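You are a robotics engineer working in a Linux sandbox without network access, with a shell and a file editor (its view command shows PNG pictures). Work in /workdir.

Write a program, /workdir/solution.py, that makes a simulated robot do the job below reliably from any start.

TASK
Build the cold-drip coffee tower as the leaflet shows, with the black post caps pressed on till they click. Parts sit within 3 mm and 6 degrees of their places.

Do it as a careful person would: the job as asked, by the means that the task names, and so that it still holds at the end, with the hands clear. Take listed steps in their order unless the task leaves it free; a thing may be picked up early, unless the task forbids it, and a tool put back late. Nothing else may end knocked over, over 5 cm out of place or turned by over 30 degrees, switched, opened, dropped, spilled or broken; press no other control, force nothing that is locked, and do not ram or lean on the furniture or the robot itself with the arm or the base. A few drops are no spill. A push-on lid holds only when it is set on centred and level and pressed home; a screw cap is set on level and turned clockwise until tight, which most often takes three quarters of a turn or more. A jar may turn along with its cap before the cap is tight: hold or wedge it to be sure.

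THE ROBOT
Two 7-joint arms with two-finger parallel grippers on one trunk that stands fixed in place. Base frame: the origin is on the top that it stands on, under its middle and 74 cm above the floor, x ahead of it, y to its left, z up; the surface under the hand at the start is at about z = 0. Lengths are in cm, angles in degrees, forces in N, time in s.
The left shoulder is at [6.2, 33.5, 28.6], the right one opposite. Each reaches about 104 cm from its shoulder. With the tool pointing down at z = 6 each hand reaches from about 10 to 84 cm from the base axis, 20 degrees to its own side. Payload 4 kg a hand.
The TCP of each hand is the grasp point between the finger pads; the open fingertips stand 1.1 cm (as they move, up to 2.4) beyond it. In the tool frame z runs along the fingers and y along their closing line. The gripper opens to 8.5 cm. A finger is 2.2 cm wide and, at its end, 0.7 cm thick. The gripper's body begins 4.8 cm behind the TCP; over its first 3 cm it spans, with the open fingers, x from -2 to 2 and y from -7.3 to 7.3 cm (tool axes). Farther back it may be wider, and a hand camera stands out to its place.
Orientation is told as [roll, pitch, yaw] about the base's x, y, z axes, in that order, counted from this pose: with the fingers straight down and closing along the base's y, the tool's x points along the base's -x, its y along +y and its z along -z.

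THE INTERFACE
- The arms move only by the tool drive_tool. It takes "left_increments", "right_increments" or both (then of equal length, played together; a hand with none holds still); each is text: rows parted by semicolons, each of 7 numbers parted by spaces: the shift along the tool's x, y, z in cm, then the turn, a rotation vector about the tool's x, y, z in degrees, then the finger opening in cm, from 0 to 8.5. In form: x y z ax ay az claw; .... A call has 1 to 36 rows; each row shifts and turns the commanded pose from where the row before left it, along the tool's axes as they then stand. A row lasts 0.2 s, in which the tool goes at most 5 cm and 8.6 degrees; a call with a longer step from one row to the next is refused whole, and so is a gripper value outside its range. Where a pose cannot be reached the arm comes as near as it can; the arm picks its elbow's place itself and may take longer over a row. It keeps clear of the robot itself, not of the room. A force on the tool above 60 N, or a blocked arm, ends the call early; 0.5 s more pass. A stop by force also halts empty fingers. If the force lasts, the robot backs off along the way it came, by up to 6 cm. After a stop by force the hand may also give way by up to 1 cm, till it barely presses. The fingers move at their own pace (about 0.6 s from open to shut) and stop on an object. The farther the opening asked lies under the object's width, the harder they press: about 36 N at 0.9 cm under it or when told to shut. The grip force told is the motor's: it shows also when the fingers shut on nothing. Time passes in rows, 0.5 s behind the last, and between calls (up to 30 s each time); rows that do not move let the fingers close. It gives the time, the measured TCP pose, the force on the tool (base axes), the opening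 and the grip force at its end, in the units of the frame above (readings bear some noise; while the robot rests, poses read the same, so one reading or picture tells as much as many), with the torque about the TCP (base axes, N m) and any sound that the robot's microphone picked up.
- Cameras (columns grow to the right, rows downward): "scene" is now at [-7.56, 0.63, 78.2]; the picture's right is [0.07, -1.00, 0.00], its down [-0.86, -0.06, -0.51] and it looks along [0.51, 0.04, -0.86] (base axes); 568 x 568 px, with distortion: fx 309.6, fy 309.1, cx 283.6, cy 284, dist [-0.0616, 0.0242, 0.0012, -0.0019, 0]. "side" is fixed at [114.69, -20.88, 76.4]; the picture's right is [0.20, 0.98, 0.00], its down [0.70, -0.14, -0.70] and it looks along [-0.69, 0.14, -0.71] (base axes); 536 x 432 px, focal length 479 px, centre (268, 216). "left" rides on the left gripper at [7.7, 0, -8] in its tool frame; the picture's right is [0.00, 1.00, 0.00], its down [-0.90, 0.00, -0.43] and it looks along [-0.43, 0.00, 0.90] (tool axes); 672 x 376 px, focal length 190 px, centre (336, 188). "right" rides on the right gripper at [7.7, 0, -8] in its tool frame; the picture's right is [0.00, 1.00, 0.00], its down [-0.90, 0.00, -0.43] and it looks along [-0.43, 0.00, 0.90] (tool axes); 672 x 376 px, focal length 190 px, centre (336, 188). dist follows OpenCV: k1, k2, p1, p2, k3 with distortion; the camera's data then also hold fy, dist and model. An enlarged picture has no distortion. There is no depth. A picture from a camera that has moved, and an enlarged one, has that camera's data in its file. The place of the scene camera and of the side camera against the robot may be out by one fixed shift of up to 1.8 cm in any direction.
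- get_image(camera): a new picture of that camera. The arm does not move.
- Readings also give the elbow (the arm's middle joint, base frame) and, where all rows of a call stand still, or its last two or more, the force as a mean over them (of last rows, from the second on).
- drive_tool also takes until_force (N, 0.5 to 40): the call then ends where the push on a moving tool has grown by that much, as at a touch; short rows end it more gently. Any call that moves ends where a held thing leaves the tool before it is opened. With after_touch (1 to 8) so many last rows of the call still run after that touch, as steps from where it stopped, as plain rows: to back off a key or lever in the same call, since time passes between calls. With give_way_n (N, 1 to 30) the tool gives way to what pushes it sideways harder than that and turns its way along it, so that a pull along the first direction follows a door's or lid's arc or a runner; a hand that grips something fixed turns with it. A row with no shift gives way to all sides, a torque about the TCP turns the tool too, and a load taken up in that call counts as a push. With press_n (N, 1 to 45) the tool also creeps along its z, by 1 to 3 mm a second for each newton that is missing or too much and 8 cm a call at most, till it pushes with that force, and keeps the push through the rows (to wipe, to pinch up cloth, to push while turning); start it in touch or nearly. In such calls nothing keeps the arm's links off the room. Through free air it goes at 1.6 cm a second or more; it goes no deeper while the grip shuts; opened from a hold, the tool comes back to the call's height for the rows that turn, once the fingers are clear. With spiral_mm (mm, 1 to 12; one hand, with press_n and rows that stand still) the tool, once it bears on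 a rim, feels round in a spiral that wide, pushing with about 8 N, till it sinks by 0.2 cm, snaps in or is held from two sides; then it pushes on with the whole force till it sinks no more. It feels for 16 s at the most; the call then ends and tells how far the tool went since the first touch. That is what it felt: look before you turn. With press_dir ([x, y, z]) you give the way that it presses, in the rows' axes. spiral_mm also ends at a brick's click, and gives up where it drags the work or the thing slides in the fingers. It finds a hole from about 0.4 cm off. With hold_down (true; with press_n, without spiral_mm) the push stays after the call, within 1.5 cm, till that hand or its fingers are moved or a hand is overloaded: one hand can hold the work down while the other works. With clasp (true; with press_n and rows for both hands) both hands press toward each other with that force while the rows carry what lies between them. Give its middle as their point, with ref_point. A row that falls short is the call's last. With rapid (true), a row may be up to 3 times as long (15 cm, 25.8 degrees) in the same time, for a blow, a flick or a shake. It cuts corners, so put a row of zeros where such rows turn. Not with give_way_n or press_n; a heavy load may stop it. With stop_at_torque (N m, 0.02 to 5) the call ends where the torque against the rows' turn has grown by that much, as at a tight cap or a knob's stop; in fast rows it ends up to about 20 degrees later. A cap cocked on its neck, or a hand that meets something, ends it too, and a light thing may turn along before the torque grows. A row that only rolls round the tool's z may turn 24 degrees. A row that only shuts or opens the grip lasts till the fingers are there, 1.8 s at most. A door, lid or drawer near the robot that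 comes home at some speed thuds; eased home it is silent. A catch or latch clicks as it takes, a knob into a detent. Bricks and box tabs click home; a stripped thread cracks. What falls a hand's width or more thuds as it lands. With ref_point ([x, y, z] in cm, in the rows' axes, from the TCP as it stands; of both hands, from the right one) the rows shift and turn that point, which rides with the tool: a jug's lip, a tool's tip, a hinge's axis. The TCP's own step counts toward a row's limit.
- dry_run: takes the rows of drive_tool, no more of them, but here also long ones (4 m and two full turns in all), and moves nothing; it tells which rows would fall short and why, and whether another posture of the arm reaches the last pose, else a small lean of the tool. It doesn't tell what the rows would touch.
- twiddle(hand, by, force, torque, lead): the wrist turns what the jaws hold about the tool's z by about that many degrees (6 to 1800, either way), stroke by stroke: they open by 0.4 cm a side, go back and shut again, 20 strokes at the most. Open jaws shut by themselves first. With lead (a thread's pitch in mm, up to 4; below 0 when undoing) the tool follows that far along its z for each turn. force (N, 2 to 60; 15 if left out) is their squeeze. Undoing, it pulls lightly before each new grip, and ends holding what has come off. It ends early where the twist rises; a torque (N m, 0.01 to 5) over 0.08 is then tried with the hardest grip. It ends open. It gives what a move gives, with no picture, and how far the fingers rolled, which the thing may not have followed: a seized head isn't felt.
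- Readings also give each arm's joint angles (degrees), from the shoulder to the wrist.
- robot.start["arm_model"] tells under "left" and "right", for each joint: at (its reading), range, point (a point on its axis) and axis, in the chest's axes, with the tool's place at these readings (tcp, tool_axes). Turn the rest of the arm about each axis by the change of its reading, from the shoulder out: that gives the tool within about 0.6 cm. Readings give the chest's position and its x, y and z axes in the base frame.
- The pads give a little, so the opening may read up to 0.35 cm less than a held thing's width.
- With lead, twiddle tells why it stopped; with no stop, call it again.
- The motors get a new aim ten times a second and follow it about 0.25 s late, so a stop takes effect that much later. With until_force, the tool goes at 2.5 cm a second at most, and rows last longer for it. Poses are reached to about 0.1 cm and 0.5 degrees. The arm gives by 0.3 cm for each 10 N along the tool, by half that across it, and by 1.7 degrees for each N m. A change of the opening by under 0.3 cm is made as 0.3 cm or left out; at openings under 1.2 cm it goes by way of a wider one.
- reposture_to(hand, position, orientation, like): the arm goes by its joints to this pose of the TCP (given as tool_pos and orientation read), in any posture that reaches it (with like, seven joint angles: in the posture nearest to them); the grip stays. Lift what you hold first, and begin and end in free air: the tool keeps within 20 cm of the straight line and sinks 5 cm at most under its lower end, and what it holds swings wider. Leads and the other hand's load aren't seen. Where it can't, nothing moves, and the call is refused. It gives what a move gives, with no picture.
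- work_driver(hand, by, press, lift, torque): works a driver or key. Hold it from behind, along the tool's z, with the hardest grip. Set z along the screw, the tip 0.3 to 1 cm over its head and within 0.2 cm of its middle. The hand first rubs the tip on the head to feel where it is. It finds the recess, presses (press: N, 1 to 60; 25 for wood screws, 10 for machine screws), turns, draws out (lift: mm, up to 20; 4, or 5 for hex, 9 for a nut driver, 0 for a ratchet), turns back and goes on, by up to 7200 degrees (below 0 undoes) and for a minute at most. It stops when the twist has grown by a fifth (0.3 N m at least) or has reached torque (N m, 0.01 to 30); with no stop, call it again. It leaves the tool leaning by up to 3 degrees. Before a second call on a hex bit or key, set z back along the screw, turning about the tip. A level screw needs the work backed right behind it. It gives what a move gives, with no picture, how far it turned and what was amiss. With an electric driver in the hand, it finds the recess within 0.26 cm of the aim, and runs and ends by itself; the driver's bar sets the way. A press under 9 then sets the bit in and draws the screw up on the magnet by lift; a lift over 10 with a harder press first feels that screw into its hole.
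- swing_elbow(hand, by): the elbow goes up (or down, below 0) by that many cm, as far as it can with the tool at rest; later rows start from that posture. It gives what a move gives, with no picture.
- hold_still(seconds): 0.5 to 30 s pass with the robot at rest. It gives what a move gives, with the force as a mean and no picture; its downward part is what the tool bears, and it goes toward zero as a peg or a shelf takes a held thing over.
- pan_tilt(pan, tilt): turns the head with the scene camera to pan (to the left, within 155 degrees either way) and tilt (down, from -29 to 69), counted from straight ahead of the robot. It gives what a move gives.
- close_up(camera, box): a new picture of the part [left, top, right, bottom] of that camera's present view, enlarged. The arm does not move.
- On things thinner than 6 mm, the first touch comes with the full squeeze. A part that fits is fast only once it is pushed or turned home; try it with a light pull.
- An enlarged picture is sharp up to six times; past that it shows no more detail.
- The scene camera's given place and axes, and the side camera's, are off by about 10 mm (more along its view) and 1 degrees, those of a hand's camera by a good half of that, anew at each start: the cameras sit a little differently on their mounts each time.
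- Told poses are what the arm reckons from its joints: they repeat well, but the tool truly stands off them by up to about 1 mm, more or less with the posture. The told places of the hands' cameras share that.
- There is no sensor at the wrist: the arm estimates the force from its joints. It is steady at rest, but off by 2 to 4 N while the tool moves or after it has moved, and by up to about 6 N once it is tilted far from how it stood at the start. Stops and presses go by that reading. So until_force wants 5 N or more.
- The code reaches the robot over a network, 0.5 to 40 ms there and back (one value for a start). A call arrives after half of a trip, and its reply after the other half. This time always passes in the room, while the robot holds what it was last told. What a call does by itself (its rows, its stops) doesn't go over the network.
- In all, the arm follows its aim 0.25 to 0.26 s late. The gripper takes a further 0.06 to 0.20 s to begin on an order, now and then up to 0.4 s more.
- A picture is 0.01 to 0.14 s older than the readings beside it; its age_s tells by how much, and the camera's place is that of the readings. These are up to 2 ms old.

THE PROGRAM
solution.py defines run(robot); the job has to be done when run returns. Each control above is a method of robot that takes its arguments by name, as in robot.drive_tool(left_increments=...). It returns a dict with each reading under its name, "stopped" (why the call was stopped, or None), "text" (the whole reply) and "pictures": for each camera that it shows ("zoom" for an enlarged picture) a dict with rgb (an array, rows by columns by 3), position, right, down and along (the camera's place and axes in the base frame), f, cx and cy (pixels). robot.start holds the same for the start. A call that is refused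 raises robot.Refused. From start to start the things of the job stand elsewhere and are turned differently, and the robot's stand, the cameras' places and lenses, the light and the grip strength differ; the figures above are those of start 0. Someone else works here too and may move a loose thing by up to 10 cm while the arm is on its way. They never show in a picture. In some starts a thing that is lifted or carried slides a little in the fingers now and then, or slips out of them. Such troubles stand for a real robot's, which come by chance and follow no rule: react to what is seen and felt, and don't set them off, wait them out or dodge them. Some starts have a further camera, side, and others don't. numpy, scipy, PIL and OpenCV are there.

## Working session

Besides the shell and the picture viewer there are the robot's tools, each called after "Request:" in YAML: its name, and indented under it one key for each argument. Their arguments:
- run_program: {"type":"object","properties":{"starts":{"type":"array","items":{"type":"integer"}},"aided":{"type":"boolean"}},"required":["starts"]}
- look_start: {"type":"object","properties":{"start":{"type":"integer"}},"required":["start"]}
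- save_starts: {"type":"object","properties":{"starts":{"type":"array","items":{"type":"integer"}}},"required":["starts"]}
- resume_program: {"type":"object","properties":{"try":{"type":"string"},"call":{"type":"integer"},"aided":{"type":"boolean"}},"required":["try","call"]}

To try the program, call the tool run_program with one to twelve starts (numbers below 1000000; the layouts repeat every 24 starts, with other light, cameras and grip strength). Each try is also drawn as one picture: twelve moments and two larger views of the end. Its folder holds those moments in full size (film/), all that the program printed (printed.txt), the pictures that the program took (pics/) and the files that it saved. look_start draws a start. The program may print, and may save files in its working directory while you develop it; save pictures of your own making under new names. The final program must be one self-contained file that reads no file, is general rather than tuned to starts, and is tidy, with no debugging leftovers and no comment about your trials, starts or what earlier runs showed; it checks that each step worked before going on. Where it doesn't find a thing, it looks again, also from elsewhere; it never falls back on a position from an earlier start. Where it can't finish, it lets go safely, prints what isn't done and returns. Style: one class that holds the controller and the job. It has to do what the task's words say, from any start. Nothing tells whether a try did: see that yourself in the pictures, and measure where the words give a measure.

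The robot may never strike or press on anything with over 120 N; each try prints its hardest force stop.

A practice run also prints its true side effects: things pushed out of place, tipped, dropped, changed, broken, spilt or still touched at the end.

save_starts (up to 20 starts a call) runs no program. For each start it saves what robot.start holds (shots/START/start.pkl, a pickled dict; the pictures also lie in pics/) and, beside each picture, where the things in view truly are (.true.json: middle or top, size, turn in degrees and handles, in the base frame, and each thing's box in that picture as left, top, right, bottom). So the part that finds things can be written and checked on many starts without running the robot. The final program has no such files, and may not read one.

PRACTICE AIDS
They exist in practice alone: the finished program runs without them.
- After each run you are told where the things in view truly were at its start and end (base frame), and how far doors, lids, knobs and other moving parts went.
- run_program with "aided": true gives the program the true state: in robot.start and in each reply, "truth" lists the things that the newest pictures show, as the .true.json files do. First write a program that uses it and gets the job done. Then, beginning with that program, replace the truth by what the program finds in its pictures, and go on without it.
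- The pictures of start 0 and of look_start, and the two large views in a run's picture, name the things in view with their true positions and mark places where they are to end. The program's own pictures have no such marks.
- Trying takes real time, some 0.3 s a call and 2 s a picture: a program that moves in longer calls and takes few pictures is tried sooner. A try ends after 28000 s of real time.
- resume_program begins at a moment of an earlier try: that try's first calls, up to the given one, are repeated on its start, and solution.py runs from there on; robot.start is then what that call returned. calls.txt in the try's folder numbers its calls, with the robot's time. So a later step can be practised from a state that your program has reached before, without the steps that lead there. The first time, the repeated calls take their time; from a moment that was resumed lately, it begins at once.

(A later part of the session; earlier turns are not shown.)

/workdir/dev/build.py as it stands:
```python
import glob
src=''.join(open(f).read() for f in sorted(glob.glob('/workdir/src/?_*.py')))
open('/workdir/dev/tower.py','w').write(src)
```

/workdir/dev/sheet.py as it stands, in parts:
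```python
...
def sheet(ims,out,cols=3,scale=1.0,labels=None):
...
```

Request:
run_program:
  starts: [0,1,2,3,4,5,6,7,8,9,10,11]
  aided: true

```text
start 0: the program ran to its end; ended at 99 s after 106 calls; force stops 0; side effects: none; picture: runs/010_start0/film.png
truly, at the start (base frame, cm): coffee tower base middle [40.2, -8.0, 1.3], turned 129.0 degrees; walnut post middle [71.1, -36.4, 7.8], turned 135.0 degrees; brass post middle [64.6, -39.1, 6.6], turned 135.0 degrees; walnut post middle [67.2, -32.5, 7.8], turned 135.0 degrees; brass post middle [60.7, -35.2, 6.6], turned 135.0 degrees; walnut post middle [63.3, -28.7, 7.8], turned 135.0 degrees; brass post middle [56.8, -31.3, 6.6], turned 135.0 degrees; walnut shelf middle [76.2, -24.1, 2.5], turned 135.0 degrees; maple shelf middle [67.0, -18.6, 2.5], turned -165.0 degrees; coffee carafe middle [27.9, 9.7, 5.2], turned -56.0 degrees; brewing cup middle [22.2, 19.1, 5.0], turned 139.0 degrees; steel filter middle [44.8, 11.2, 3.6], turned -170.0 degrees; brass dripper middle [22.2, 3.4, 3.2], turned -180.0 degrees; water funnel middle [12.6, 13.8, 5.6], turned -171.0 degrees; funnel lid middle [23.6, 38.8, 2.8], turned 110.0 degrees; post cap middle [59.4, -24.1, 2.3], turned 45.0 degrees
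truly, at the end (base frame, cm): coffee tower base middle [40.2, -8.0, 1.3], turned 129.0 degrees; walnut post middle [71.1, -36.4, 7.8], turned 135.0 degrees; brass post middle [64.6, -39.1, 6.6], turned 135.0 degrees; walnut post middle [67.2, -32.5, 7.8], turned 135.0 degrees; brass post middle [60.7, -35.2, 6.6], turned 135.0 degrees; walnut post middle [63.3, -28.7, 7.8], turned 135.0 degrees; brass post middle [56.8, -31.3, 6.6], turned 135.0 degrees; walnut shelf middle [76.2, -24.1, 2.5], turned 135.0 degrees; maple shelf middle [67.0, -18.6, 2.5], turned -165.0 degrees; coffee carafe middle [27.9, 9.7, 5.2], turned -56.0 degrees; brewing cup middle [22.2, 19.1, 5.0], turned 139.0 degrees; steel filter middle [44.8, 11.2, 3.6], turned -170.0 degrees; brass dripper middle [22.2, 3.4, 3.2], turned -180.0 degrees; water funnel middle [12.6, 13.8, 5.6], turned -171.0 degrees; funnel lid middle [23.6, 38.8, 2.8], turned 110.0 degrees; post cap middle [59.4, -24.1, 2.3], turned 45.0 degrees
repost 30 [-11.   7.   0.  85.  -0.  87.   0.] t 9.7 pos [41.95, 40.02, 38.02] o [-0.2, 0.0, -168.9] F [0.8, -2.5, -1.5] M [0.51, 0.01, -0.12] w 8.5 0.1 q [-9.2, 7.1, 2.2, 85.4, -0.1, 87.5, 0.3] el [11.09, 34.39, 70.29]
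repost 30 [-11.   7.   0.  85.  -0.  87.   0.] t 18.0 pos [42.01, -39.99, 38.03] o [-0.1, 0.1, 169.1] F [0.1, -0.6, -0.1] M [0.2, -0.02, -0.06] w 8.5 0.1 q [-9.0, 7.0, 2.7, 85.4, -0.4, 87.4, 0.7] el [11.0, -34.32, 70.31]

start 1: the program ran to its end; ended at 99 s after 106 calls; force stops 0; side effects: none; picture: runs/010_start1/film.png
truly, at the start (base frame, cm): coffee tower base middle [45.6, -7.8, 1.3], turned 105.0 degrees; walnut post middle [44.5, -46.0, 7.8], turned 90.0 degrees; brass post middle [38.0, -43.3, 6.6], turned 90.0 degrees; walnut post middle [44.5, -40.5, 7.8], turned 90.0 degrees; brass post middle [38.0, -37.8, 6.6], turned 90.0 degrees; walnut post middle [44.5, -35.0, 7.8], turned 90.0 degrees; brass post middle [38.0, -32.3, 6.6], turned 90.0 degrees; walnut shelf middle [56.8, -40.9, 2.5], turned 90.0 degrees; maple shelf middle [54.2, -30.5, 2.5], turned 150.0 degrees; coffee carafe middle [52.8, 18.8, 5.2], turned 111.0 degrees; brewing cup middle [47.5, 27.7, 5.0], turned 95.0 degrees; steel filter middle [35.5, 17.0, 4.8], turned 175.0 degrees; brass dripper middle [54.1, 28.5, 3.2], turned -173.0 degrees; water funnel middle [64.4, 36.1, 5.6], turned 118.0 degrees; funnel lid middle [65.1, 4.1, 1.6], turned 140.0 degrees; post cap middle [45.0, -29.0, 2.3], turned 0.0 degrees
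truly, at the end (base frame, cm): coffee tower base middle [45.6, -7.8, 1.3], turned 105.0 degrees; walnut post middle [44.5, -46.0, 7.8], turned 90.0 degrees; brass post middle [38.0, -43.3, 6.6], turned 90.0 degrees; walnut post middle [44.5, -40.5, 7.8], turned 90.0 degrees; brass post middle [38.0, -37.8, 6.6], turned 90.0 degrees; walnut post middle [44.5, -35.0, 7.8], turned 90.0 degrees; brass post middle [38.0, -32.3, 6.6], turned 90.0 degrees; walnut shelf middle [56.8, -40.9, 2.5], turned 90.0 degrees; maple shelf middle [54.2, -30.5, 2.5], turned 150.0 degrees; coffee carafe middle [52.8, 18.8, 5.2], turned 111.0 degrees; brewing cup middle [47.5, 27.7, 5.0], turned 95.0 degrees; steel filter middle [35.5, 17.0, 4.8], turned 175.0 degrees; brass dripper middle [54.1, 28.5, 3.2], turned -173.0 degrees; water funnel middle [64.4, 36.1, 5.6], turned 118.0 degrees; funnel lid middle [65.1, 4.1, 1.6], turned 140.0 degrees; post cap middle [45.0, -29.0, 2.3], turned 0.0 degrees
repost 29 [-11.   7.   0.  85.   0.  88.   0.] t 9.8 pos [41.98, 40.0, 38.01] o [-0.2, -0.1, -169.2] F [0.2, -0.7, 0.4] M [-0.02, -0.02, -0.08] w 8.51 0.1 q [-7.4, 7.1, 4.3, 85.4, -0.3, 87.6, 0.9] el [11.2, 34.21, 70.28]
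repost 30 [-11.   7.   0.  85.   0.  87.   0.] t 18.2 pos [42.06, -40.01, 38.02] o [0.0, 0.0, 169.0] F [-1.0, 1.6, -1.1] M [-0.44, 0.03, 0.06] w 8.51 0.0 q [-10.5, 7.3, 0.9, 85.2, -0.1, 87.5, 0.3] el [11.09, -34.53, 70.3]

start 2: the program ran to its end; ended at 99 s after 106 calls; force stops 0; side effects: none; picture: runs/010_start2/film.png
truly, at the start (base frame, cm): coffee tower base middle [46.4, 3.7, 1.3], turned 66.0 degrees; walnut post middle [44.5, -36.0, 7.8], turned 90.0 degrees; brass post middle [38.0, -33.3, 6.6], turned 90.0 degrees; walnut post middle [44.5, -30.5, 7.8], turned 90.0 degrees; brass post middle [38.0, -27.8, 6.6], turned 90.0 degrees; walnut post middle [44.5, -25.0, 7.8], turned 90.0 degrees; brass post middle [38.0, -22.3, 6.6], turned 90.0 degrees; walnut shelf middle [56.8, -30.9, 2.5], turned 90.0 degrees; maple shelf middle [54.2, -20.5, 2.5], turned 150.0 degrees; coffee carafe middle [57.6, 23.6, 5.2], turned 118.0 degrees; brewing cup middle [45.6, 34.5, 5.0], turned 89.0 degrees; steel filter middle [36.9, 14.5, 1.4], turned 178.0 degrees; brass dripper middle [46.8, 27.8, 3.2], turned -76.0 degrees; water funnel middle [51.5, 54.2, 4.4], turned -117.0 degrees; funnel lid middle [62.5, 49.2, 2.1], turned 133.0 degrees; post cap middle [45.0, -19.0, 2.3], turned 0.0 degrees
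truly, at the end (base frame, cm): coffee tower base middle [46.4, 3.7, 1.3], turned 66.0 degrees; walnut post middle [44.5, -36.0, 7.8], turned 90.0 degrees; brass post middle [38.0, -33.3, 6.6], turned 90.0 degrees; walnut post middle [44.5, -30.5, 7.8], turned 90.0 degrees; brass post middle [38.0, -27.8, 6.6], turned 90.0 degrees; walnut post middle [44.5, -25.0, 7.8], turned 90.0 degrees; brass post middle [38.0, -22.3, 6.6], turned 90.0 degrees; walnut shelf middle [56.8, -30.9, 2.5], turned 90.0 degrees; maple shelf middle [54.2, -20.5, 2.5], turned 150.0 degrees; coffee carafe middle [57.6, 23.6, 5.2], turned 118.0 degrees; brewing cup middle [45.6, 34.5, 5.0], turned 89.0 degrees; steel filter middle [36.9, 14.5, 1.4], turned 178.0 degrees; brass dripper middle [46.8, 27.8, 3.2], turned -76.0 degrees; water funnel middle [51.5, 54.2, 4.4], turned -117.0 degrees; funnel lid middle [62.5, 49.2, 2.1], turned 133.0 degrees; post cap middle [45.0, -19.0, 2.3], turned 0.0 degrees
repost 30 [-11.   7.   0.  85.   0.  87.   0.] t 9.5 pos [42.0, 39.98, 38.02] o [0.1, 0.0, -169.2] F [-0.3, 0.1, -1.4] M [0.07, 0.07, -0.16] w 8.52 0.1 q [-14.5, 7.3, -3.8, 85.2, 0.4, 87.5, -0.1] el [11.01, 34.81, 70.32]
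repost 30 [-11.   7.   0.  85.  -0.  87.   0.] t 17.5 pos [41.99, -40.04, 37.99] o [-0.1, 0.0, 169.1] F [-2.2, 0.7, -0.2] M [0.15, -0.38, -0.14] w 8.52 0.1 q [-14.3, 7.2, -3.5, 85.3, 0.4, 87.4, -0.1] el [10.99, -34.81, 70.28]

start 3: the program ran to its end; ended at 95 s after 106 calls; force stops 0; side effects: none; picture: runs/010_start3/film.png
truly, at the start (base frame, cm): coffee tower base middle [43.7, -1.7, 1.3], turned 84.0 degrees; walnut post middle [45.1, -45.7, 7.8], turned 92.0 degrees; brass post middle [38.5, -43.3, 6.6], turned 92.0 degrees; walnut post middle [44.9, -40.2, 7.8], turned 92.0 degrees; brass post middle [38.3, -37.8, 6.6], turned 92.0 degrees; walnut post middle [44.7, -34.7, 7.8], turned 92.0 degrees; brass post middle [38.1, -32.3, 6.6], turned 92.0 degrees; walnut shelf middle [57.3, -40.2, 2.5], turned 92.0 degrees; maple shelf middle [54.2, -29.9, 2.5], turned 152.0 degrees; coffee carafe middle [52.5, 14.5, 5.2], turned 0.0 degrees; brewing cup middle [48.0, 25.7, 5.0], turned 89.0 degrees; steel filter middle [39.0, 28.0, 4.8], turned 144.0 degrees; brass dripper middle [37.3, 15.1, 3.2], turned -179.0 degrees; water funnel middle [51.1, 41.5, 4.4], turned -95.0 degrees; funnel lid middle [61.5, 17.8, 2.8], turned 77.0 degrees; post cap middle [45.0, -28.7, 2.3], turned 2.0 degrees
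truly, at the end (base frame, cm): coffee tower base middle [43.7, -1.7, 1.3], turned 84.0 degrees; walnut post middle [45.1, -45.7, 7.8], turned 92.0 degrees; brass post middle [38.5, -43.3, 6.6], turned 92.0 degrees; walnut post middle [44.9, -40.2, 7.8], turned 92.0 degrees; brass post middle [38.3, -37.8, 6.6], turned 92.0 degrees; walnut post middle [44.7, -34.7, 7.8], turned 92.0 degrees; brass post middle [38.1, -32.3, 6.6], turned 92.0 degrees; walnut shelf middle [57.3, -40.2, 2.5], turned 92.0 degrees; maple shelf middle [54.2, -29.9, 2.5], turned 152.0 degrees; coffee carafe middle [52.5, 14.5, 5.2], turned 0.0 degrees; brewing cup middle [48.0, 25.7, 5.0], turned 89.0 degrees; steel filter middle [39.0, 28.0, 4.8], turned 144.0 degrees; brass dripper middle [37.3, 15.1, 3.2], turned -179.0 degrees; water funnel middle [51.1, 41.5, 4.4], turned -95.0 degrees; funnel lid middle [61.5, 17.8, 2.8], turned 77.0 degrees; post cap middle [45.0, -28.7, 2.3], turned 2.0 degrees
repost 30 [-11.   7.   0.  85.   0.  87.   0.] t 9.7 pos [41.96, 40.02, 38.0] o [-0.1, -0.1, -169.0] F [-1.3, -0.7, 0.4] M [0.22, -0.24, -0.02] w 8.51 0.0 q [-8.3, 7.2, 3.4, 85.3, -0.4, 87.7, 0.7] el [11.19, 34.28, 70.28]
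repost 30 [-11.   7.   0.  85.   0.  87.   0.] t 17.4 pos [42.01, -39.99, 37.99] o [0.0, 0.1, 169.0] F [-0.6, 1.6, -0.8] M [-0.23, 0.15, 0.13] w 8.51 0.1 q [-6.8, 7.0, 5.1, 85.6, -0.6, 87.3, 0.9] el [11.1, -34.2, 70.31]

start 4: the program ran to its end; ended at 99 s after 106 calls; force stops 0; side effects: none; picture: runs/010_start4/film.png
truly, at the start (base frame, cm): coffee tower base middle [45.9, -8.0, 1.3], turned 114.0 degrees; walnut post middle [44.5, -46.0, 7.8], turned 90.0 degrees; brass post middle [38.0, -43.3, 6.6], turned 90.0 degrees; walnut post middle [44.5, -40.5, 7.8], turned 90.0 degrees; brass post middle [38.0, -37.8, 6.6], turned 90.0 degrees; walnut post middle [44.5, -35.0, 7.8], turned 90.0 degrees; brass post middle [38.0, -32.3, 6.6], turned 90.0 degrees; walnut shelf middle [56.8, -40.9, 2.5], turned 90.0 degrees; maple shelf middle [54.2, -30.5, 2.5], turned 150.0 degrees; coffee carafe middle [54.7, 16.5, 5.2], turned -88.0 degrees; brewing cup middle [47.0, 27.3, 5.0], turned 86.0 degrees; steel filter middle [39.4, 18.7, 4.8], turned 88.0 degrees; brass dripper middle [58.4, 26.0, 3.5], turned 86.0 degrees; water funnel middle [50.6, 37.0, 5.6], turned -101.0 degrees; funnel lid middle [66.4, 34.8, 2.5], turned -67.0 degrees; post cap middle [45.0, -29.0, 2.3], turned 0.0 degrees
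truly, at the end (base frame, cm): coffee tower base middle [45.9, -8.0, 1.3], turned 114.0 degrees; walnut post middle [44.5, -46.0, 7.8], turned 90.0 degrees; brass post middle [38.0, -43.3, 6.6], turned 90.0 degrees; walnut post middle [44.5, -40.5, 7.8], turned 90.0 degrees; brass post middle [38.0, -37.8, 6.6], turned 90.0 degrees; walnut post middle [44.5, -35.0, 7.8], turned 90.0 degrees; brass post middle [38.0, -32.3, 6.6], turned 90.0 degrees; walnut shelf middle [56.8, -40.9, 2.5], turned 90.0 degrees; maple shelf middle [54.2, -30.5, 2.5], turned 150.0 degrees; coffee carafe middle [54.7, 16.5, 5.2], turned -88.0 degrees; brewing cup middle [47.0, 27.3, 5.0], turned 86.0 degrees; steel filter middle [39.4, 18.7, 4.8], turned 88.0 degrees; brass dripper middle [58.4, 26.0, 3.5], turned 86.0 degrees; water funnel middle [50.6, 37.0, 5.6], turned -101.0 degrees; funnel lid middle [66.4, 34.8, 2.5], turned -67.0 degrees; post cap middle [45.0, -29.0, 2.3], turned 0.0 degrees
repost 29 [-11.   7.   0.  85.  -0.  88.   0.] t 9.7 pos [42.0, 40.05, 38.01] o [0.0, 0.0, -169.0] F [1.9, -0.2, -1.6] M [-0.07, 0.21, -0.18] w 8.53 0.0 q [-7.9, 7.1, 4.0, 85.4, -0.5, 87.6, 0.9] el [11.1, 34.31, 70.31]
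repost 29 [-11.   7.   0.  85.   0.  88.   0.] t 17.4 pos [42.02, -40.03, 37.98] o [0.2, -0.1, 169.0] F [-1.7, 0.3, -1.3] M [-0.14, -0.25, 0.15] w 8.53 0.0 q [-13.2, 7.4, -2.5, 85.2, 0.5, 87.6, -0.3] el [11.1, -34.81, 70.29]

start 5: the program ran to its end; ended at 101 s after 106 calls; force stops 0; side effects: none; picture: runs/010_start5/film.png
truly, at the start (base frame, cm): coffee tower base middle [43.2, -7.3, 1.3], turned 88.0 degrees; walnut post middle [44.5, -46.0, 7.8], turned 90.0 degrees; brass post middle [38.0, -43.3, 6.6], turned 90.0 degrees; walnut post middle [44.5, -40.5, 7.8], turned 90.0 degrees; brass post middle [38.0, -37.8, 6.6], turned 90.0 degrees; walnut post middle [44.5, -35.0, 7.8], turned 90.0 degrees; brass post middle [38.0, -32.3, 6.6], turned 90.0 degrees; walnut shelf middle [56.8, -40.9, 2.5], turned 90.0 degrees; maple shelf middle [54.2, -30.5, 2.5], turned 150.0 degrees; coffee carafe middle [38.8, 9.4, 4.6], turned 89.0 degrees; brewing cup middle [47.0, 25.5, 5.0], turned 90.0 degrees; steel filter middle [54.1, 23.4, 4.8], turned 154.0 degrees; brass dripper middle [39.6, 17.7, 3.2], turned -10.0 degrees; water funnel middle [45.0, 44.0, 4.4], turned 23.0 degrees; funnel lid middle [58.2, 36.7, 2.8], turned 67.0 degrees; post cap middle [45.0, -29.0, 2.3], turned 0.0 degrees
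truly, at the end (base frame, cm): coffee tower base middle [43.2, -7.3, 1.3], turned 88.0 degrees; walnut post middle [44.5, -46.0, 7.8], turned 90.0 degrees; brass post middle [38.0, -43.3, 6.6], turned 90.0 degrees; walnut post middle [44.5, -40.5, 7.8], turned 90.0 degrees; brass post middle [38.0, -37.8, 6.6], turned 90.0 degrees; walnut post middle [44.5, -35.0, 7.8], turned 90.0 degrees; brass post middle [38.0, -32.3, 6.6], turned 90.0 degrees; walnut shelf middle [56.8, -40.9, 2.5], turned 90.0 degrees; maple shelf middle [54.2, -30.5, 2.5], turned 150.0 degrees; coffee carafe middle [38.8, 9.4, 4.6], turned 89.0 degrees; brewing cup middle [47.0, 25.5, 5.0], turned 90.0 degrees; steel filter middle [54.1, 23.4, 4.8], turned 154.0 degrees; brass dripper middle [39.6, 17.7, 3.2], turned -10.0 degrees; water funnel middle [45.0, 44.0, 4.4], turned 23.0 degrees; funnel lid middle [58.2, 36.7, 2.8], turned 67.0 degrees; post cap middle [45.0, -29.0, 2.3], turned 0.0 degrees
repost 30 [-11.   7.   0.  85.  -0.  87.   0.] t 10.2 pos [42.02, 39.99, 38.07] o [-0.2, -0.1, -169.3] F [1.5, -0.5, -1.4] M [0.22, 0.17, -0.06] w 8.5 0.1 q [-7.0, 7.1, 4.7, 85.3, -0.4, 87.7, 1.0] el [11.19, 34.19, 70.31]
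repost 30 [-11.   7.   0.  85.   0.  87.   0.] t 18.4 pos [42.01, -39.97, 37.99] o [0.2, -0.2, 169.0] F [-0.1, 0.1, -0.7] M [0.09, 0.02, 0.09] w 8.5 0.1 q [-9.5, 7.3, 1.8, 85.3, 0.0, 87.6, 0.2] el [11.21, -34.4, 70.31]

start 6: the program ran to its end; ended at 100 s after 106 calls; force stops 0; side effects: none; picture: runs/010_start6/film.png
truly, at the start (base frame, cm): coffee tower base middle [46.4, -4.4, 1.3], turned 90.0 degrees; walnut post middle [44.5, -46.0, 7.8], turned 90.0 degrees; brass post middle [38.0, -43.3, 6.6], turned 90.0 degrees; walnut post middle [44.5, -40.5, 7.8], turned 90.0 degrees; brass post middle [38.0, -37.8, 6.6], turned 90.0 degrees; walnut post middle [44.5, -35.0, 7.8], turned 90.0 degrees; brass post middle [38.0, -32.3, 6.6], turned 90.0 degrees; walnut shelf middle [56.8, -40.9, 2.5], turned 90.0 degrees; maple shelf middle [54.2, -30.5, 2.5], turned 150.0 degrees; coffee carafe middle [37.5, 9.0, 4.5], turned 179.0 degrees; brewing cup middle [48.3, 25.1, 5.0], turned 85.0 degrees; steel filter middle [58.4, 8.5, 4.2], turned -50.0 degrees; brass dripper middle [59.8, 0.3, 2.0], turned 13.0 degrees; water funnel middle [47.4, 44.4, 2.9], turned 172.0 degrees; funnel lid middle [61.2, 35.8, 2.8], turned -35.0 degrees; post cap middle [45.0, -29.0, 2.3], turned 0.0 degrees
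truly, at the end (base frame, cm): coffee tower base middle [46.4, -4.4, 1.3], turned 90.0 degrees; walnut post middle [44.5, -46.0, 7.8], turned 90.0 degrees; brass post middle [38.0, -43.3, 6.6], turned 90.0 degrees; walnut post middle [44.5, -40.5, 7.8], turned 90.0 degrees; brass post middle [38.0, -37.8, 6.6], turned 90.0 degrees; walnut post middle [44.5, -35.0, 7.8], turned 90.0 degrees; brass post middle [38.0, -32.3, 6.6], turned 90.0 degrees; walnut shelf middle [56.8, -40.9, 2.5], turned 90.0 degrees; maple shelf middle [54.2, -30.5, 2.5], turned 150.0 degrees; coffee carafe middle [37.5, 9.0, 4.5], turned 179.0 degrees; brewing cup middle [48.3, 25.1, 5.0], turned 85.0 degrees; steel filter middle [58.4, 8.5, 4.2], turned -50.0 degrees; brass dripper middle [59.8, 0.3, 2.0], turned 13.0 degrees; water funnel middle [47.4, 44.4, 2.9], turned 172.0 degrees; funnel lid middle [61.2, 35.8, 2.8], turned -35.0 degrees; post cap middle [45.0, -29.0, 2.3], turned 0.0 degrees
repost 29 [-11.   7.   0.  85.   0.  88.   0.] t 9.4 pos [42.0, 40.0, 37.98] o [0.0, 0.0, -169.2] F [-0.9, -0.4, 0.4] M [0.11, -0.11, 0.04] w 8.52 0.0 q [-8.1, 7.1, 3.6, 85.5, -0.4, 87.4, 0.9] el [11.1, 34.3, 70.3]
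repost 29 [-11.   7.   0.  85.  -0.  88.   0.] t 17.2 pos [41.99, -39.99, 37.97] o [0.0, 0.0, 168.9] F [-0.1, 0.3, 0.7] M [-0.09, -0.01, 0.04] w 8.52 0.0 q [-8.0, 7.1, 3.8, 85.5, -0.4, 87.4, 0.7] el [11.11, -34.28, 70.33]

start 7: the program ran to its end; ended at 100 s after 106 calls; force stops 0; side effects: none; picture: runs/010_start7/film.png
truly, at the start (base frame, cm): coffee tower base middle [39.7, -0.9, 1.3], turned 93.0 degrees; walnut post middle [39.5, -41.0, 7.8], turned 90.0 degrees; brass post middle [33.0, -38.3, 6.6], turned 90.0 degrees; walnut post middle [39.5, -35.5, 7.8], turned 90.0 degrees; brass post middle [33.0, -32.8, 6.6], turned 90.0 degrees; walnut post middle [39.5, -30.0, 7.8], turned 90.0 degrees; brass post middle [33.0, -27.3, 6.6], turned 90.0 degrees; walnut shelf middle [51.8, -35.9, 2.5], turned 90.0 degrees; maple shelf middle [49.2, -25.5, 2.5], turned 150.0 degrees; coffee carafe middle [36.0, 19.4, 5.2], turned -31.0 degrees; brewing cup middle [44.1, 29.7, 5.0], turned 88.0 degrees; steel filter middle [52.5, 23.4, 4.8], turned 69.0 degrees; brass dripper middle [37.6, 29.9, 3.2], turned 91.0 degrees; water funnel middle [46.2, 49.0, 4.4], turned 10.0 degrees; funnel lid middle [57.7, 11.8, 1.6], turned 47.0 degrees; post cap middle [40.0, -24.0, 2.3], turned 0.0 degrees
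truly, at the end (base frame, cm): coffee tower base middle [39.7, -0.9, 1.3], turned 93.0 degrees; walnut post middle [39.5, -41.0, 7.8], turned 90.0 degrees; brass post middle [33.0, -38.3, 6.6], turned 90.0 degrees; walnut post middle [39.5, -35.5, 7.8], turned 90.0 degrees; brass post middle [33.0, -32.8, 6.6], turned 90.0 degrees; walnut post middle [39.5, -30.0, 7.8], turned 90.0 degrees; brass post middle [33.0, -27.3, 6.6], turned 90.0 degrees; walnut shelf middle [51.8, -35.9, 2.5], turned 90.0 degrees; maple shelf middle [49.2, -25.5, 2.5], turned 150.0 degrees; coffee carafe middle [36.0, 19.4, 5.2], turned -31.0 degrees; brewing cup middle [44.1, 29.7, 5.0], turned 88.0 degrees; steel filter middle [52.5, 23.4, 4.8], turned 69.0 degrees; brass dripper middle [37.6, 29.9, 3.2], turned 91.0 degrees; water funnel middle [46.2, 49.0, 4.4], turned 10.0 degrees; funnel lid middle [57.7, 11.8, 1.6], turned 47.0 degrees; post cap middle [40.0, -24.0, 2.3], turned 0.0 degrees
repost 30 [-11.   7.   0.  85.   0.  87.   0.] t 9.4 pos [42.03, 39.98, 37.98] o [0.0, -0.1, -169.0] F [0.8, -1.0, 0.5] M [0.1, 0.05, -0.01] w 8.53 0.1 q [-13.0, 7.3, -2.1, 85.2, 0.2, 87.6, -0.1] el [11.1, 34.7, 70.31]
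repost 30 [-11.   7.   0.  85.   0.  87.   0.] t 17.5 pos [42.01, -39.99, 37.99] o [-0.1, -0.2, 169.1] F [-1.7, 0.7, -0.3] M [-0.03, -0.19, 0.02] w 8.53 0.0 q [-8.3, 7.2, 3.5, 85.3, -0.5, 87.6, 0.8] el [11.2, -34.29, 70.31]

start 8: the program ran to its end; ended at 102 s after 106 calls; force stops 0; side effects: none; picture: runs/010_start8/film.png
truly, at the start (base frame, cm): coffee tower base middle [44.3, 6.2, 1.3], turned 93.0 degrees; walnut post middle [44.4, -36.2, 7.8], turned 89.0 degrees; brass post middle [38.0, -33.4, 6.6], turned 89.0 degrees; walnut post middle [44.5, -30.7, 7.8], turned 89.0 degrees; brass post middle [38.1, -27.9, 6.6], turned 89.0 degrees; walnut post middle [44.6, -25.2, 7.8], turned 89.0 degrees; brass post middle [38.2, -22.4, 6.6], turned 89.0 degrees; walnut shelf middle [56.9, -31.4, 2.5], turned 89.0 degrees; maple shelf middle [54.4, -20.9, 2.5], turned 149.0 degrees; coffee carafe middle [36.6, 22.2, 5.2], turned -47.0 degrees; brewing cup middle [47.3, 35.0, 5.0], turned 87.0 degrees; steel filter middle [57.7, 21.9, 4.8], turned -139.0 degrees; brass dripper middle [54.9, 30.1, 3.2], turned -53.0 degrees; water funnel middle [56.2, 46.0, 5.6], turned 158.0 degrees; funnel lid middle [66.7, 41.1, 2.4], turned 31.0 degrees; post cap middle [45.2, -19.2, 2.3], turned -1.0 degrees
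truly, at the end (base frame, cm): coffee tower base middle [44.3, 6.2, 1.3], turned 93.0 degrees; walnut post middle [44.4, -36.2, 7.8], turned 89.0 degrees; brass post middle [38.0, -33.4, 6.6], turned 89.0 degrees; walnut post middle [44.5, -30.7, 7.8], turned 89.0 degrees; brass post middle [38.1, -27.9, 6.6], turned 89.0 degrees; walnut post middle [44.6, -25.2, 7.8], turned 89.0 degrees; brass post middle [38.2, -22.4, 6.6], turned 89.0 degrees; walnut shelf middle [56.9, -31.4, 2.5], turned 89.0 degrees; maple shelf middle [54.4, -20.9, 2.5], turned 149.0 degrees; coffee carafe middle [36.6, 22.2, 5.2], turned -47.0 degrees; brewing cup middle [47.3, 35.0, 5.0], turned 87.0 degrees; steel filter middle [57.7, 21.9, 4.8], turned -139.0 degrees; brass dripper middle [54.9, 30.1, 3.2], turned -53.0 degrees; water funnel middle [56.2, 46.0, 5.6], turned 158.0 degrees; funnel lid middle [66.7, 41.1, 2.4], turned 31.0 degrees; post cap middle [45.2, -19.2, 2.3], turned -1.0 degrees
repost 30 [-11.   7.   0.  85.   0.  87.   0.] t 9.8 pos [41.98, 40.01, 38.0] o [0.1, -0.1, -169.0] F [0.1, 0.9, 0.4] M [-0.18, -0.13, -0.08] w 8.51 0.0 q [-11.0, 7.2, 0.4, 85.3, -0.2, 87.6, 0.4] el [11.11, 34.5, 70.29]
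repost 30 [-11.   7.   0.  85.  -0.  87.   0.] t 17.6 pos [42.03, -40.02, 37.96] o [-0.2, -0.2, 168.9] F [1.7, 0.4, 0.0] M [-0.25, 0.65, -0.06] w 8.51 0.1 q [-14.6, 7.5, -3.7, 85.0, 0.3, 87.7, -0.3] el [11.2, -34.91, 70.31]

start 9: the program ran to its end; ended at 94 s after 106 calls; force stops 0; side effects: none; picture: runs/010_start9/film.png
truly, at the start (base frame, cm): coffee tower base middle [44.8, -7.2, 1.3], turned 94.0 degrees; walnut post middle [44.9, -47.0, 7.8], turned 92.0 degrees; brass post middle [38.3, -44.6, 6.6], turned 92.0 degrees; walnut post middle [44.7, -41.6, 7.8], turned 92.0 degrees; brass post middle [38.1, -39.1, 6.6], turned 92.0 degrees; walnut post middle [44.5, -36.1, 7.8], turned 92.0 degrees; brass post middle [37.9, -33.6, 6.6], turned 92.0 degrees; walnut shelf middle [57.0, -41.6, 2.5], turned 92.0 degrees; maple shelf middle [54.0, -31.3, 2.5], turned 152.0 degrees; coffee carafe middle [41.5, 18.2, 5.2], turned 6.0 degrees; brewing cup middle [48.3, 27.8, 5.0], turned 93.0 degrees; steel filter middle [56.0, 8.5, 3.6], turned -28.0 degrees; brass dripper middle [53.4, 28.3, 2.6], turned 77.0 degrees; water funnel middle [65.9, 20.2, 5.6], turned -76.0 degrees; funnel lid middle [64.2, 36.7, 2.8], turned 72.0 degrees; post cap middle [44.8, -30.0, 2.3], turned 2.0 degrees
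truly, at the end (base frame, cm): coffee tower base middle [44.8, -7.2, 1.3], turned 94.0 degrees; walnut post middle [44.9, -47.0, 7.8], turned 92.0 degrees; brass post middle [38.3, -44.6, 6.6], turned 92.0 degrees; walnut post middle [44.7, -41.6, 7.8], turned 92.0 degrees; brass post middle [38.1, -39.1, 6.6], turned 92.0 degrees; walnut post middle [44.5, -36.1, 7.8], turned 92.0 degrees; brass post middle [37.9, -33.6, 6.6], turned 92.0 degrees; walnut shelf middle [57.0, -41.6, 2.5], turned 92.0 degrees; maple shelf middle [54.0, -31.3, 2.5], turned 152.0 degrees; coffee carafe middle [41.5, 18.2, 5.2], turned 6.0 degrees; brewing cup middle [48.3, 27.8, 5.0], turned 93.0 degrees; steel filter middle [56.0, 8.5, 3.6], turned -28.0 degrees; brass dripper middle [53.4, 28.3, 2.6], turned 77.0 degrees; water funnel middle [65.9, 20.2, 5.6], turned -76.0 degrees; funnel lid middle [64.2, 36.7, 2.8], turned 72.0 degrees; post cap middle [44.8, -30.0, 2.3], turned 2.0 degrees
repost 29 [-11.   7.   0.  85.   0.  88.   0.] t 9.7 pos [42.0, 39.99, 38.03] o [0.1, 0.1, -168.9] F [0.9, 2.3, -1.0] M [-0.12, 0.1, -0.06] w 8.53 0.1 q [-9.1, 7.1, 2.6, 85.4, -0.4, 87.5, 0.6] el [11.01, 34.4, 70.31]
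repost 29 [-11.   7.   0.  85.   0.  88.   0.] t 17.5 pos [41.94, -39.95, 37.95] o [0.1, 0.1, 169.0] F [0.2, 1.9, -0.1] M [-0.41, 0.12, 0.05] w 8.53 0.1 q [-6.8, 6.9, 4.9, 85.7, -0.5, 87.3, 0.7] el [10.99, -34.1, 70.3]

start 10: the program ran to its end; ended at 100 s after 106 calls; force stops 0; side effects: none; picture: runs/010_start10/film.png
truly, at the start (base frame, cm): coffee tower base middle [43.1, -2.1, 1.3], turned 113.0 degrees; walnut post middle [44.5, -41.0, 7.8], turned 90.0 degrees; brass post middle [38.0, -38.3, 6.6], turned 90.0 degrees; walnut post middle [44.5, -35.5, 7.8], turned 90.0 degrees; brass post middle [38.0, -32.8, 6.6], turned 90.0 degrees; walnut post middle [44.5, -30.0, 7.8], turned 90.0 degrees; brass post middle [38.0, -27.3, 6.6], turned 90.0 degrees; walnut shelf middle [56.8, -35.9, 2.5], turned 90.0 degrees; maple shelf middle [54.2, -25.5, 2.5], turned 150.0 degrees; coffee carafe middle [46.6, 23.1, 5.2], turned -173.0 degrees; brewing cup middle [46.0, 32.7, 5.0], turned 86.0 degrees; steel filter middle [54.9, 18.7, 4.8], turned -33.0 degrees; brass dripper middle [37.5, 21.8, 3.2], turned 121.0 degrees; water funnel middle [36.2, 37.4, 5.6], turned 135.0 degrees; funnel lid middle [60.9, 48.4, 1.6], turned 117.0 degrees; post cap middle [45.0, -24.0, 2.3], turned 0.0 degrees
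truly, at the end (base frame, cm): coffee tower base middle [43.1, -2.1, 1.3], turned 113.0 degrees; walnut post middle [44.5, -41.0, 7.8], turned 90.0 degrees; brass post middle [38.0, -38.3, 6.6], turned 90.0 degrees; walnut post middle [44.5, -35.5, 7.8], turned 90.0 degrees; brass post middle [38.0, -32.8, 6.6], turned 90.0 degrees; walnut post middle [44.5, -30.0, 7.8], turned 90.0 degrees; brass post middle [38.0, -27.3, 6.6], turned 90.0 degrees; walnut shelf middle [56.8, -35.9, 2.5], turned 90.0 degrees; maple shelf middle [54.2, -25.5, 2.5], turned 150.0 degrees; coffee carafe middle [46.6, 23.1, 5.2], turned -173.0 degrees; brewing cup middle [46.0, 32.7, 5.0], turned 86.0 degrees; steel filter middle [54.9, 18.7, 4.8], turned -33.0 degrees; brass dripper middle [37.5, 21.8, 3.2], turned 121.0 degrees; water funnel middle [36.2, 37.4, 5.6], turned 135.0 degrees; funnel lid middle [60.9, 48.4, 1.6], turned 117.0 degrees; post cap middle [45.0, -24.0, 2.3], turned 0.0 degrees
repost 30 [-11.   7.   0.  85.  -0.  87.   0.] t 9.6 pos [42.02, 40.0, 38.04] o [-0.2, -0.1, -169.2] F [1.9, -1.0, 1.0] M [-0.12, -0.17, -0.22] w 8.51 0.1 q [-9.5, 7.2, 1.8, 85.2, 0.0, 87.6, 0.5] el [11.09, 34.41, 70.31]
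repost 30 [-11.   7.   0.  85.   0.  87.   0.] t 17.5 pos [41.98, -39.97, 37.99] o [0.2, 0.0, 168.8] F [1.6, -1.8, 0.0] M [0.2, 0.28, -0.22] w 8.51 0.0 q [-14.9, 7.3, -4.5, 85.3, 0.8, 87.4, -0.8] el [11.01, -34.9, 70.29]

start 11: the program ran to its end; ended at 101 s after 106 calls; force stops 0; side effects: none; picture: runs/010_start11/film.png
truly, at the start (base frame, cm): coffee tower base middle [46.3, -2.2, 1.3], turned 82.0 degrees; walnut post middle [44.5, -45.6, 7.8], turned 92.0 degrees; brass post middle [37.9, -43.1, 6.6], turned 92.0 degrees; walnut post middle [44.3, -40.1, 7.8], turned 92.0 degrees; brass post middle [37.8, -37.6, 6.6], turned 92.0 degrees; walnut post middle [44.2, -34.6, 7.8], turned 92.0 degrees; brass post middle [37.6, -32.2, 6.6], turned 92.0 degrees; walnut shelf middle [56.7, -40.2, 2.5], turned 92.0 degrees; maple shelf middle [53.7, -29.9, 2.5], turned 152.0 degrees; coffee carafe middle [38.7, 13.0, 5.2], turned -89.0 degrees; brewing cup middle [46.4, 26.2, 5.0], turned 93.0 degrees; steel filter middle [36.0, 28.7, 4.8], turned -66.0 degrees; brass dripper middle [50.1, 19.6, 3.2], turned 5.0 degrees; water funnel middle [36.7, 37.3, 5.6], turned -76.0 degrees; funnel lid middle [66.4, 19.8, 2.3], turned 3.0 degrees; post cap middle [44.5, -28.6, 2.3], turned 2.0 degrees
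truly, at the end (base frame, cm): coffee tower base middle [46.3, -2.2, 1.3], turned 82.0 degrees; walnut post middle [44.5, -45.6, 7.8], turned 92.0 degrees; brass post middle [37.9, -43.1, 6.6], turned 92.0 degrees; walnut post middle [44.3, -40.1, 7.8], turned 92.0 degrees; brass post middle [37.8, -37.6, 6.6], turned 92.0 degrees; walnut post middle [44.2, -34.6, 7.8], turned 92.0 degrees; brass post middle [37.6, -32.2, 6.6], turned 92.0 degrees; walnut shelf middle [56.7, -40.2, 2.5], turned 92.0 degrees; maple shelf middle [53.7, -29.9, 2.5], turned 152.0 degrees; coffee carafe middle [38.7, 13.0, 5.2], turned -89.0 degrees; brewing cup middle [46.4, 26.2, 5.0], turned 93.0 degrees; steel filter middle [36.0, 28.7, 4.8], turned -66.0 degrees; brass dripper middle [50.1, 19.6, 3.2], turned 5.0 degrees; water funnel middle [36.7, 37.3, 5.6], turned -76.0 degrees; funnel lid middle [66.4, 19.8, 2.3], turned 3.0 degrees; post cap middle [44.5, -28.6, 2.3], turned 2.0 degrees
repost 30 [-11.   7.   0.  85.  -0.  87.   0.] t 9.9 pos [41.94, 40.05, 38.02] o [-0.1, 0.0, -169.0] F [2.3, -1.1, 1.2] M [0.24, 0.36, -0.1] w 8.51 0.2 q [-8.1, 7.0, 3.6, 85.4, -0.3, 87.6, 0.7] el [11.11, 34.29, 70.31]
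repost 30 [-11.   7.   0.  85.   0.  87.   0.] t 18.6 pos [42.0, -40.0, 37.98] o [-0.2, 0.0, 168.9] F [-0.3, 1.2, -0.1] M [-0.06, 0.19, 0.03] w 8.51 0.2 q [-10.5, 7.2, 1.0, 85.4, -0.3, 87.4, 0.4] el [11.1, -34.49, 70.3]
```

```bash
cd /workdir; ls runs | tr '\n' ' '; sed -i 's/(1, 2.55), (0.87, 2.85), (1, 3.15),/(1, 2.5), (0.87, 2.8), (1, 3.1),/; s/(1, 9.3), (0.87, 9.6), (1, 9.9), (1, 11), (0.5, 11), (0.5, 12.7), (0.35, 12.9)\]/(1, 8.9), (0.87, 9.2), (1, 9.5), (1, 10.7), (0.5, 10.7), (0.5, 12.73), (0.35, 12.9)]/' src/c_shapes.py; cp solution.py dev/collect.py; cd dev; cat > data.py <<'EOF'
from vt import *
import glob
def load(start):
    f=sorted(glob.glob(f'/workdir/runs/01[01]_start{start}/log.pkl'))[0]
    L=pickle.load(open(f,'rb')); T=L.pop()['truth']
    for p in L: p['rgb']=cv2.imdecode(p['rgb'],1)
    out={}
    for h in ('left','right'):
        pans=[]
        for k in range(4):
            tiles=[p for p in L if p['cam']==h and p['tag']==f'pan {k}']
            q=dict(tiles[0]); im=np.zeros((750,2016,3),'u1')
            for t in tiles:
                s=q['f']/t['f']; M=np.array([[s,0,q['cx']-.5-s*(t['cx']-.5)],[0,s,q['cy']-.5-s*(t['cy']-.5)]])
                cv2.warpAffine(t['rgb'],M,(2016,750),im,cv2.INTER_NEAREST,cv2.BORDER_TRANSPARENT)
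            q['rgb']=im; q['tiles']=[(t['f'],t['cx'],t['cy'],t['rgb'].shape) for t in tiles]; pans.append(q)
        out[h]=Record(pans=pans,base=[p for p in L if p['cam']==h and p['tag']=='base'])
    return out,T
if __name__=='__main__':
    import sys
    D,T=load(int(sys.argv[1])); print(D['left'].pans[0]['tiles'])
    sheet([D[h].pans[k]['rgb'] for k in range(4) for h in D],'/workdir/pics/m1.png',2,0.5)
EOF
python3 data.py 6
```

```text
003_start0 004_start7 005_start7 006_start7 007_start17 008_start0 008_start17 008_start22 008_start4 009_start17 010_start0 010_start1 010_start10 010_start11 010_start2 010_start3 010_start4 010_start5 010_start6 010_start7 010_start8 010_start9 [(571.0, 1008.0, 564.0, (376, 672, 3)), (571.0, 336.0, 564.0, (376, 672, 3)), (571.0, -336.0, 564.0, (376, 672, 3)), (571.0, 1008.0, 189.5, (376, 672, 3)), (571.0, 336.0, 189.5, (376, 672, 3)), (571.0, -336.0, 189.5, (376, 672, 3))]
```

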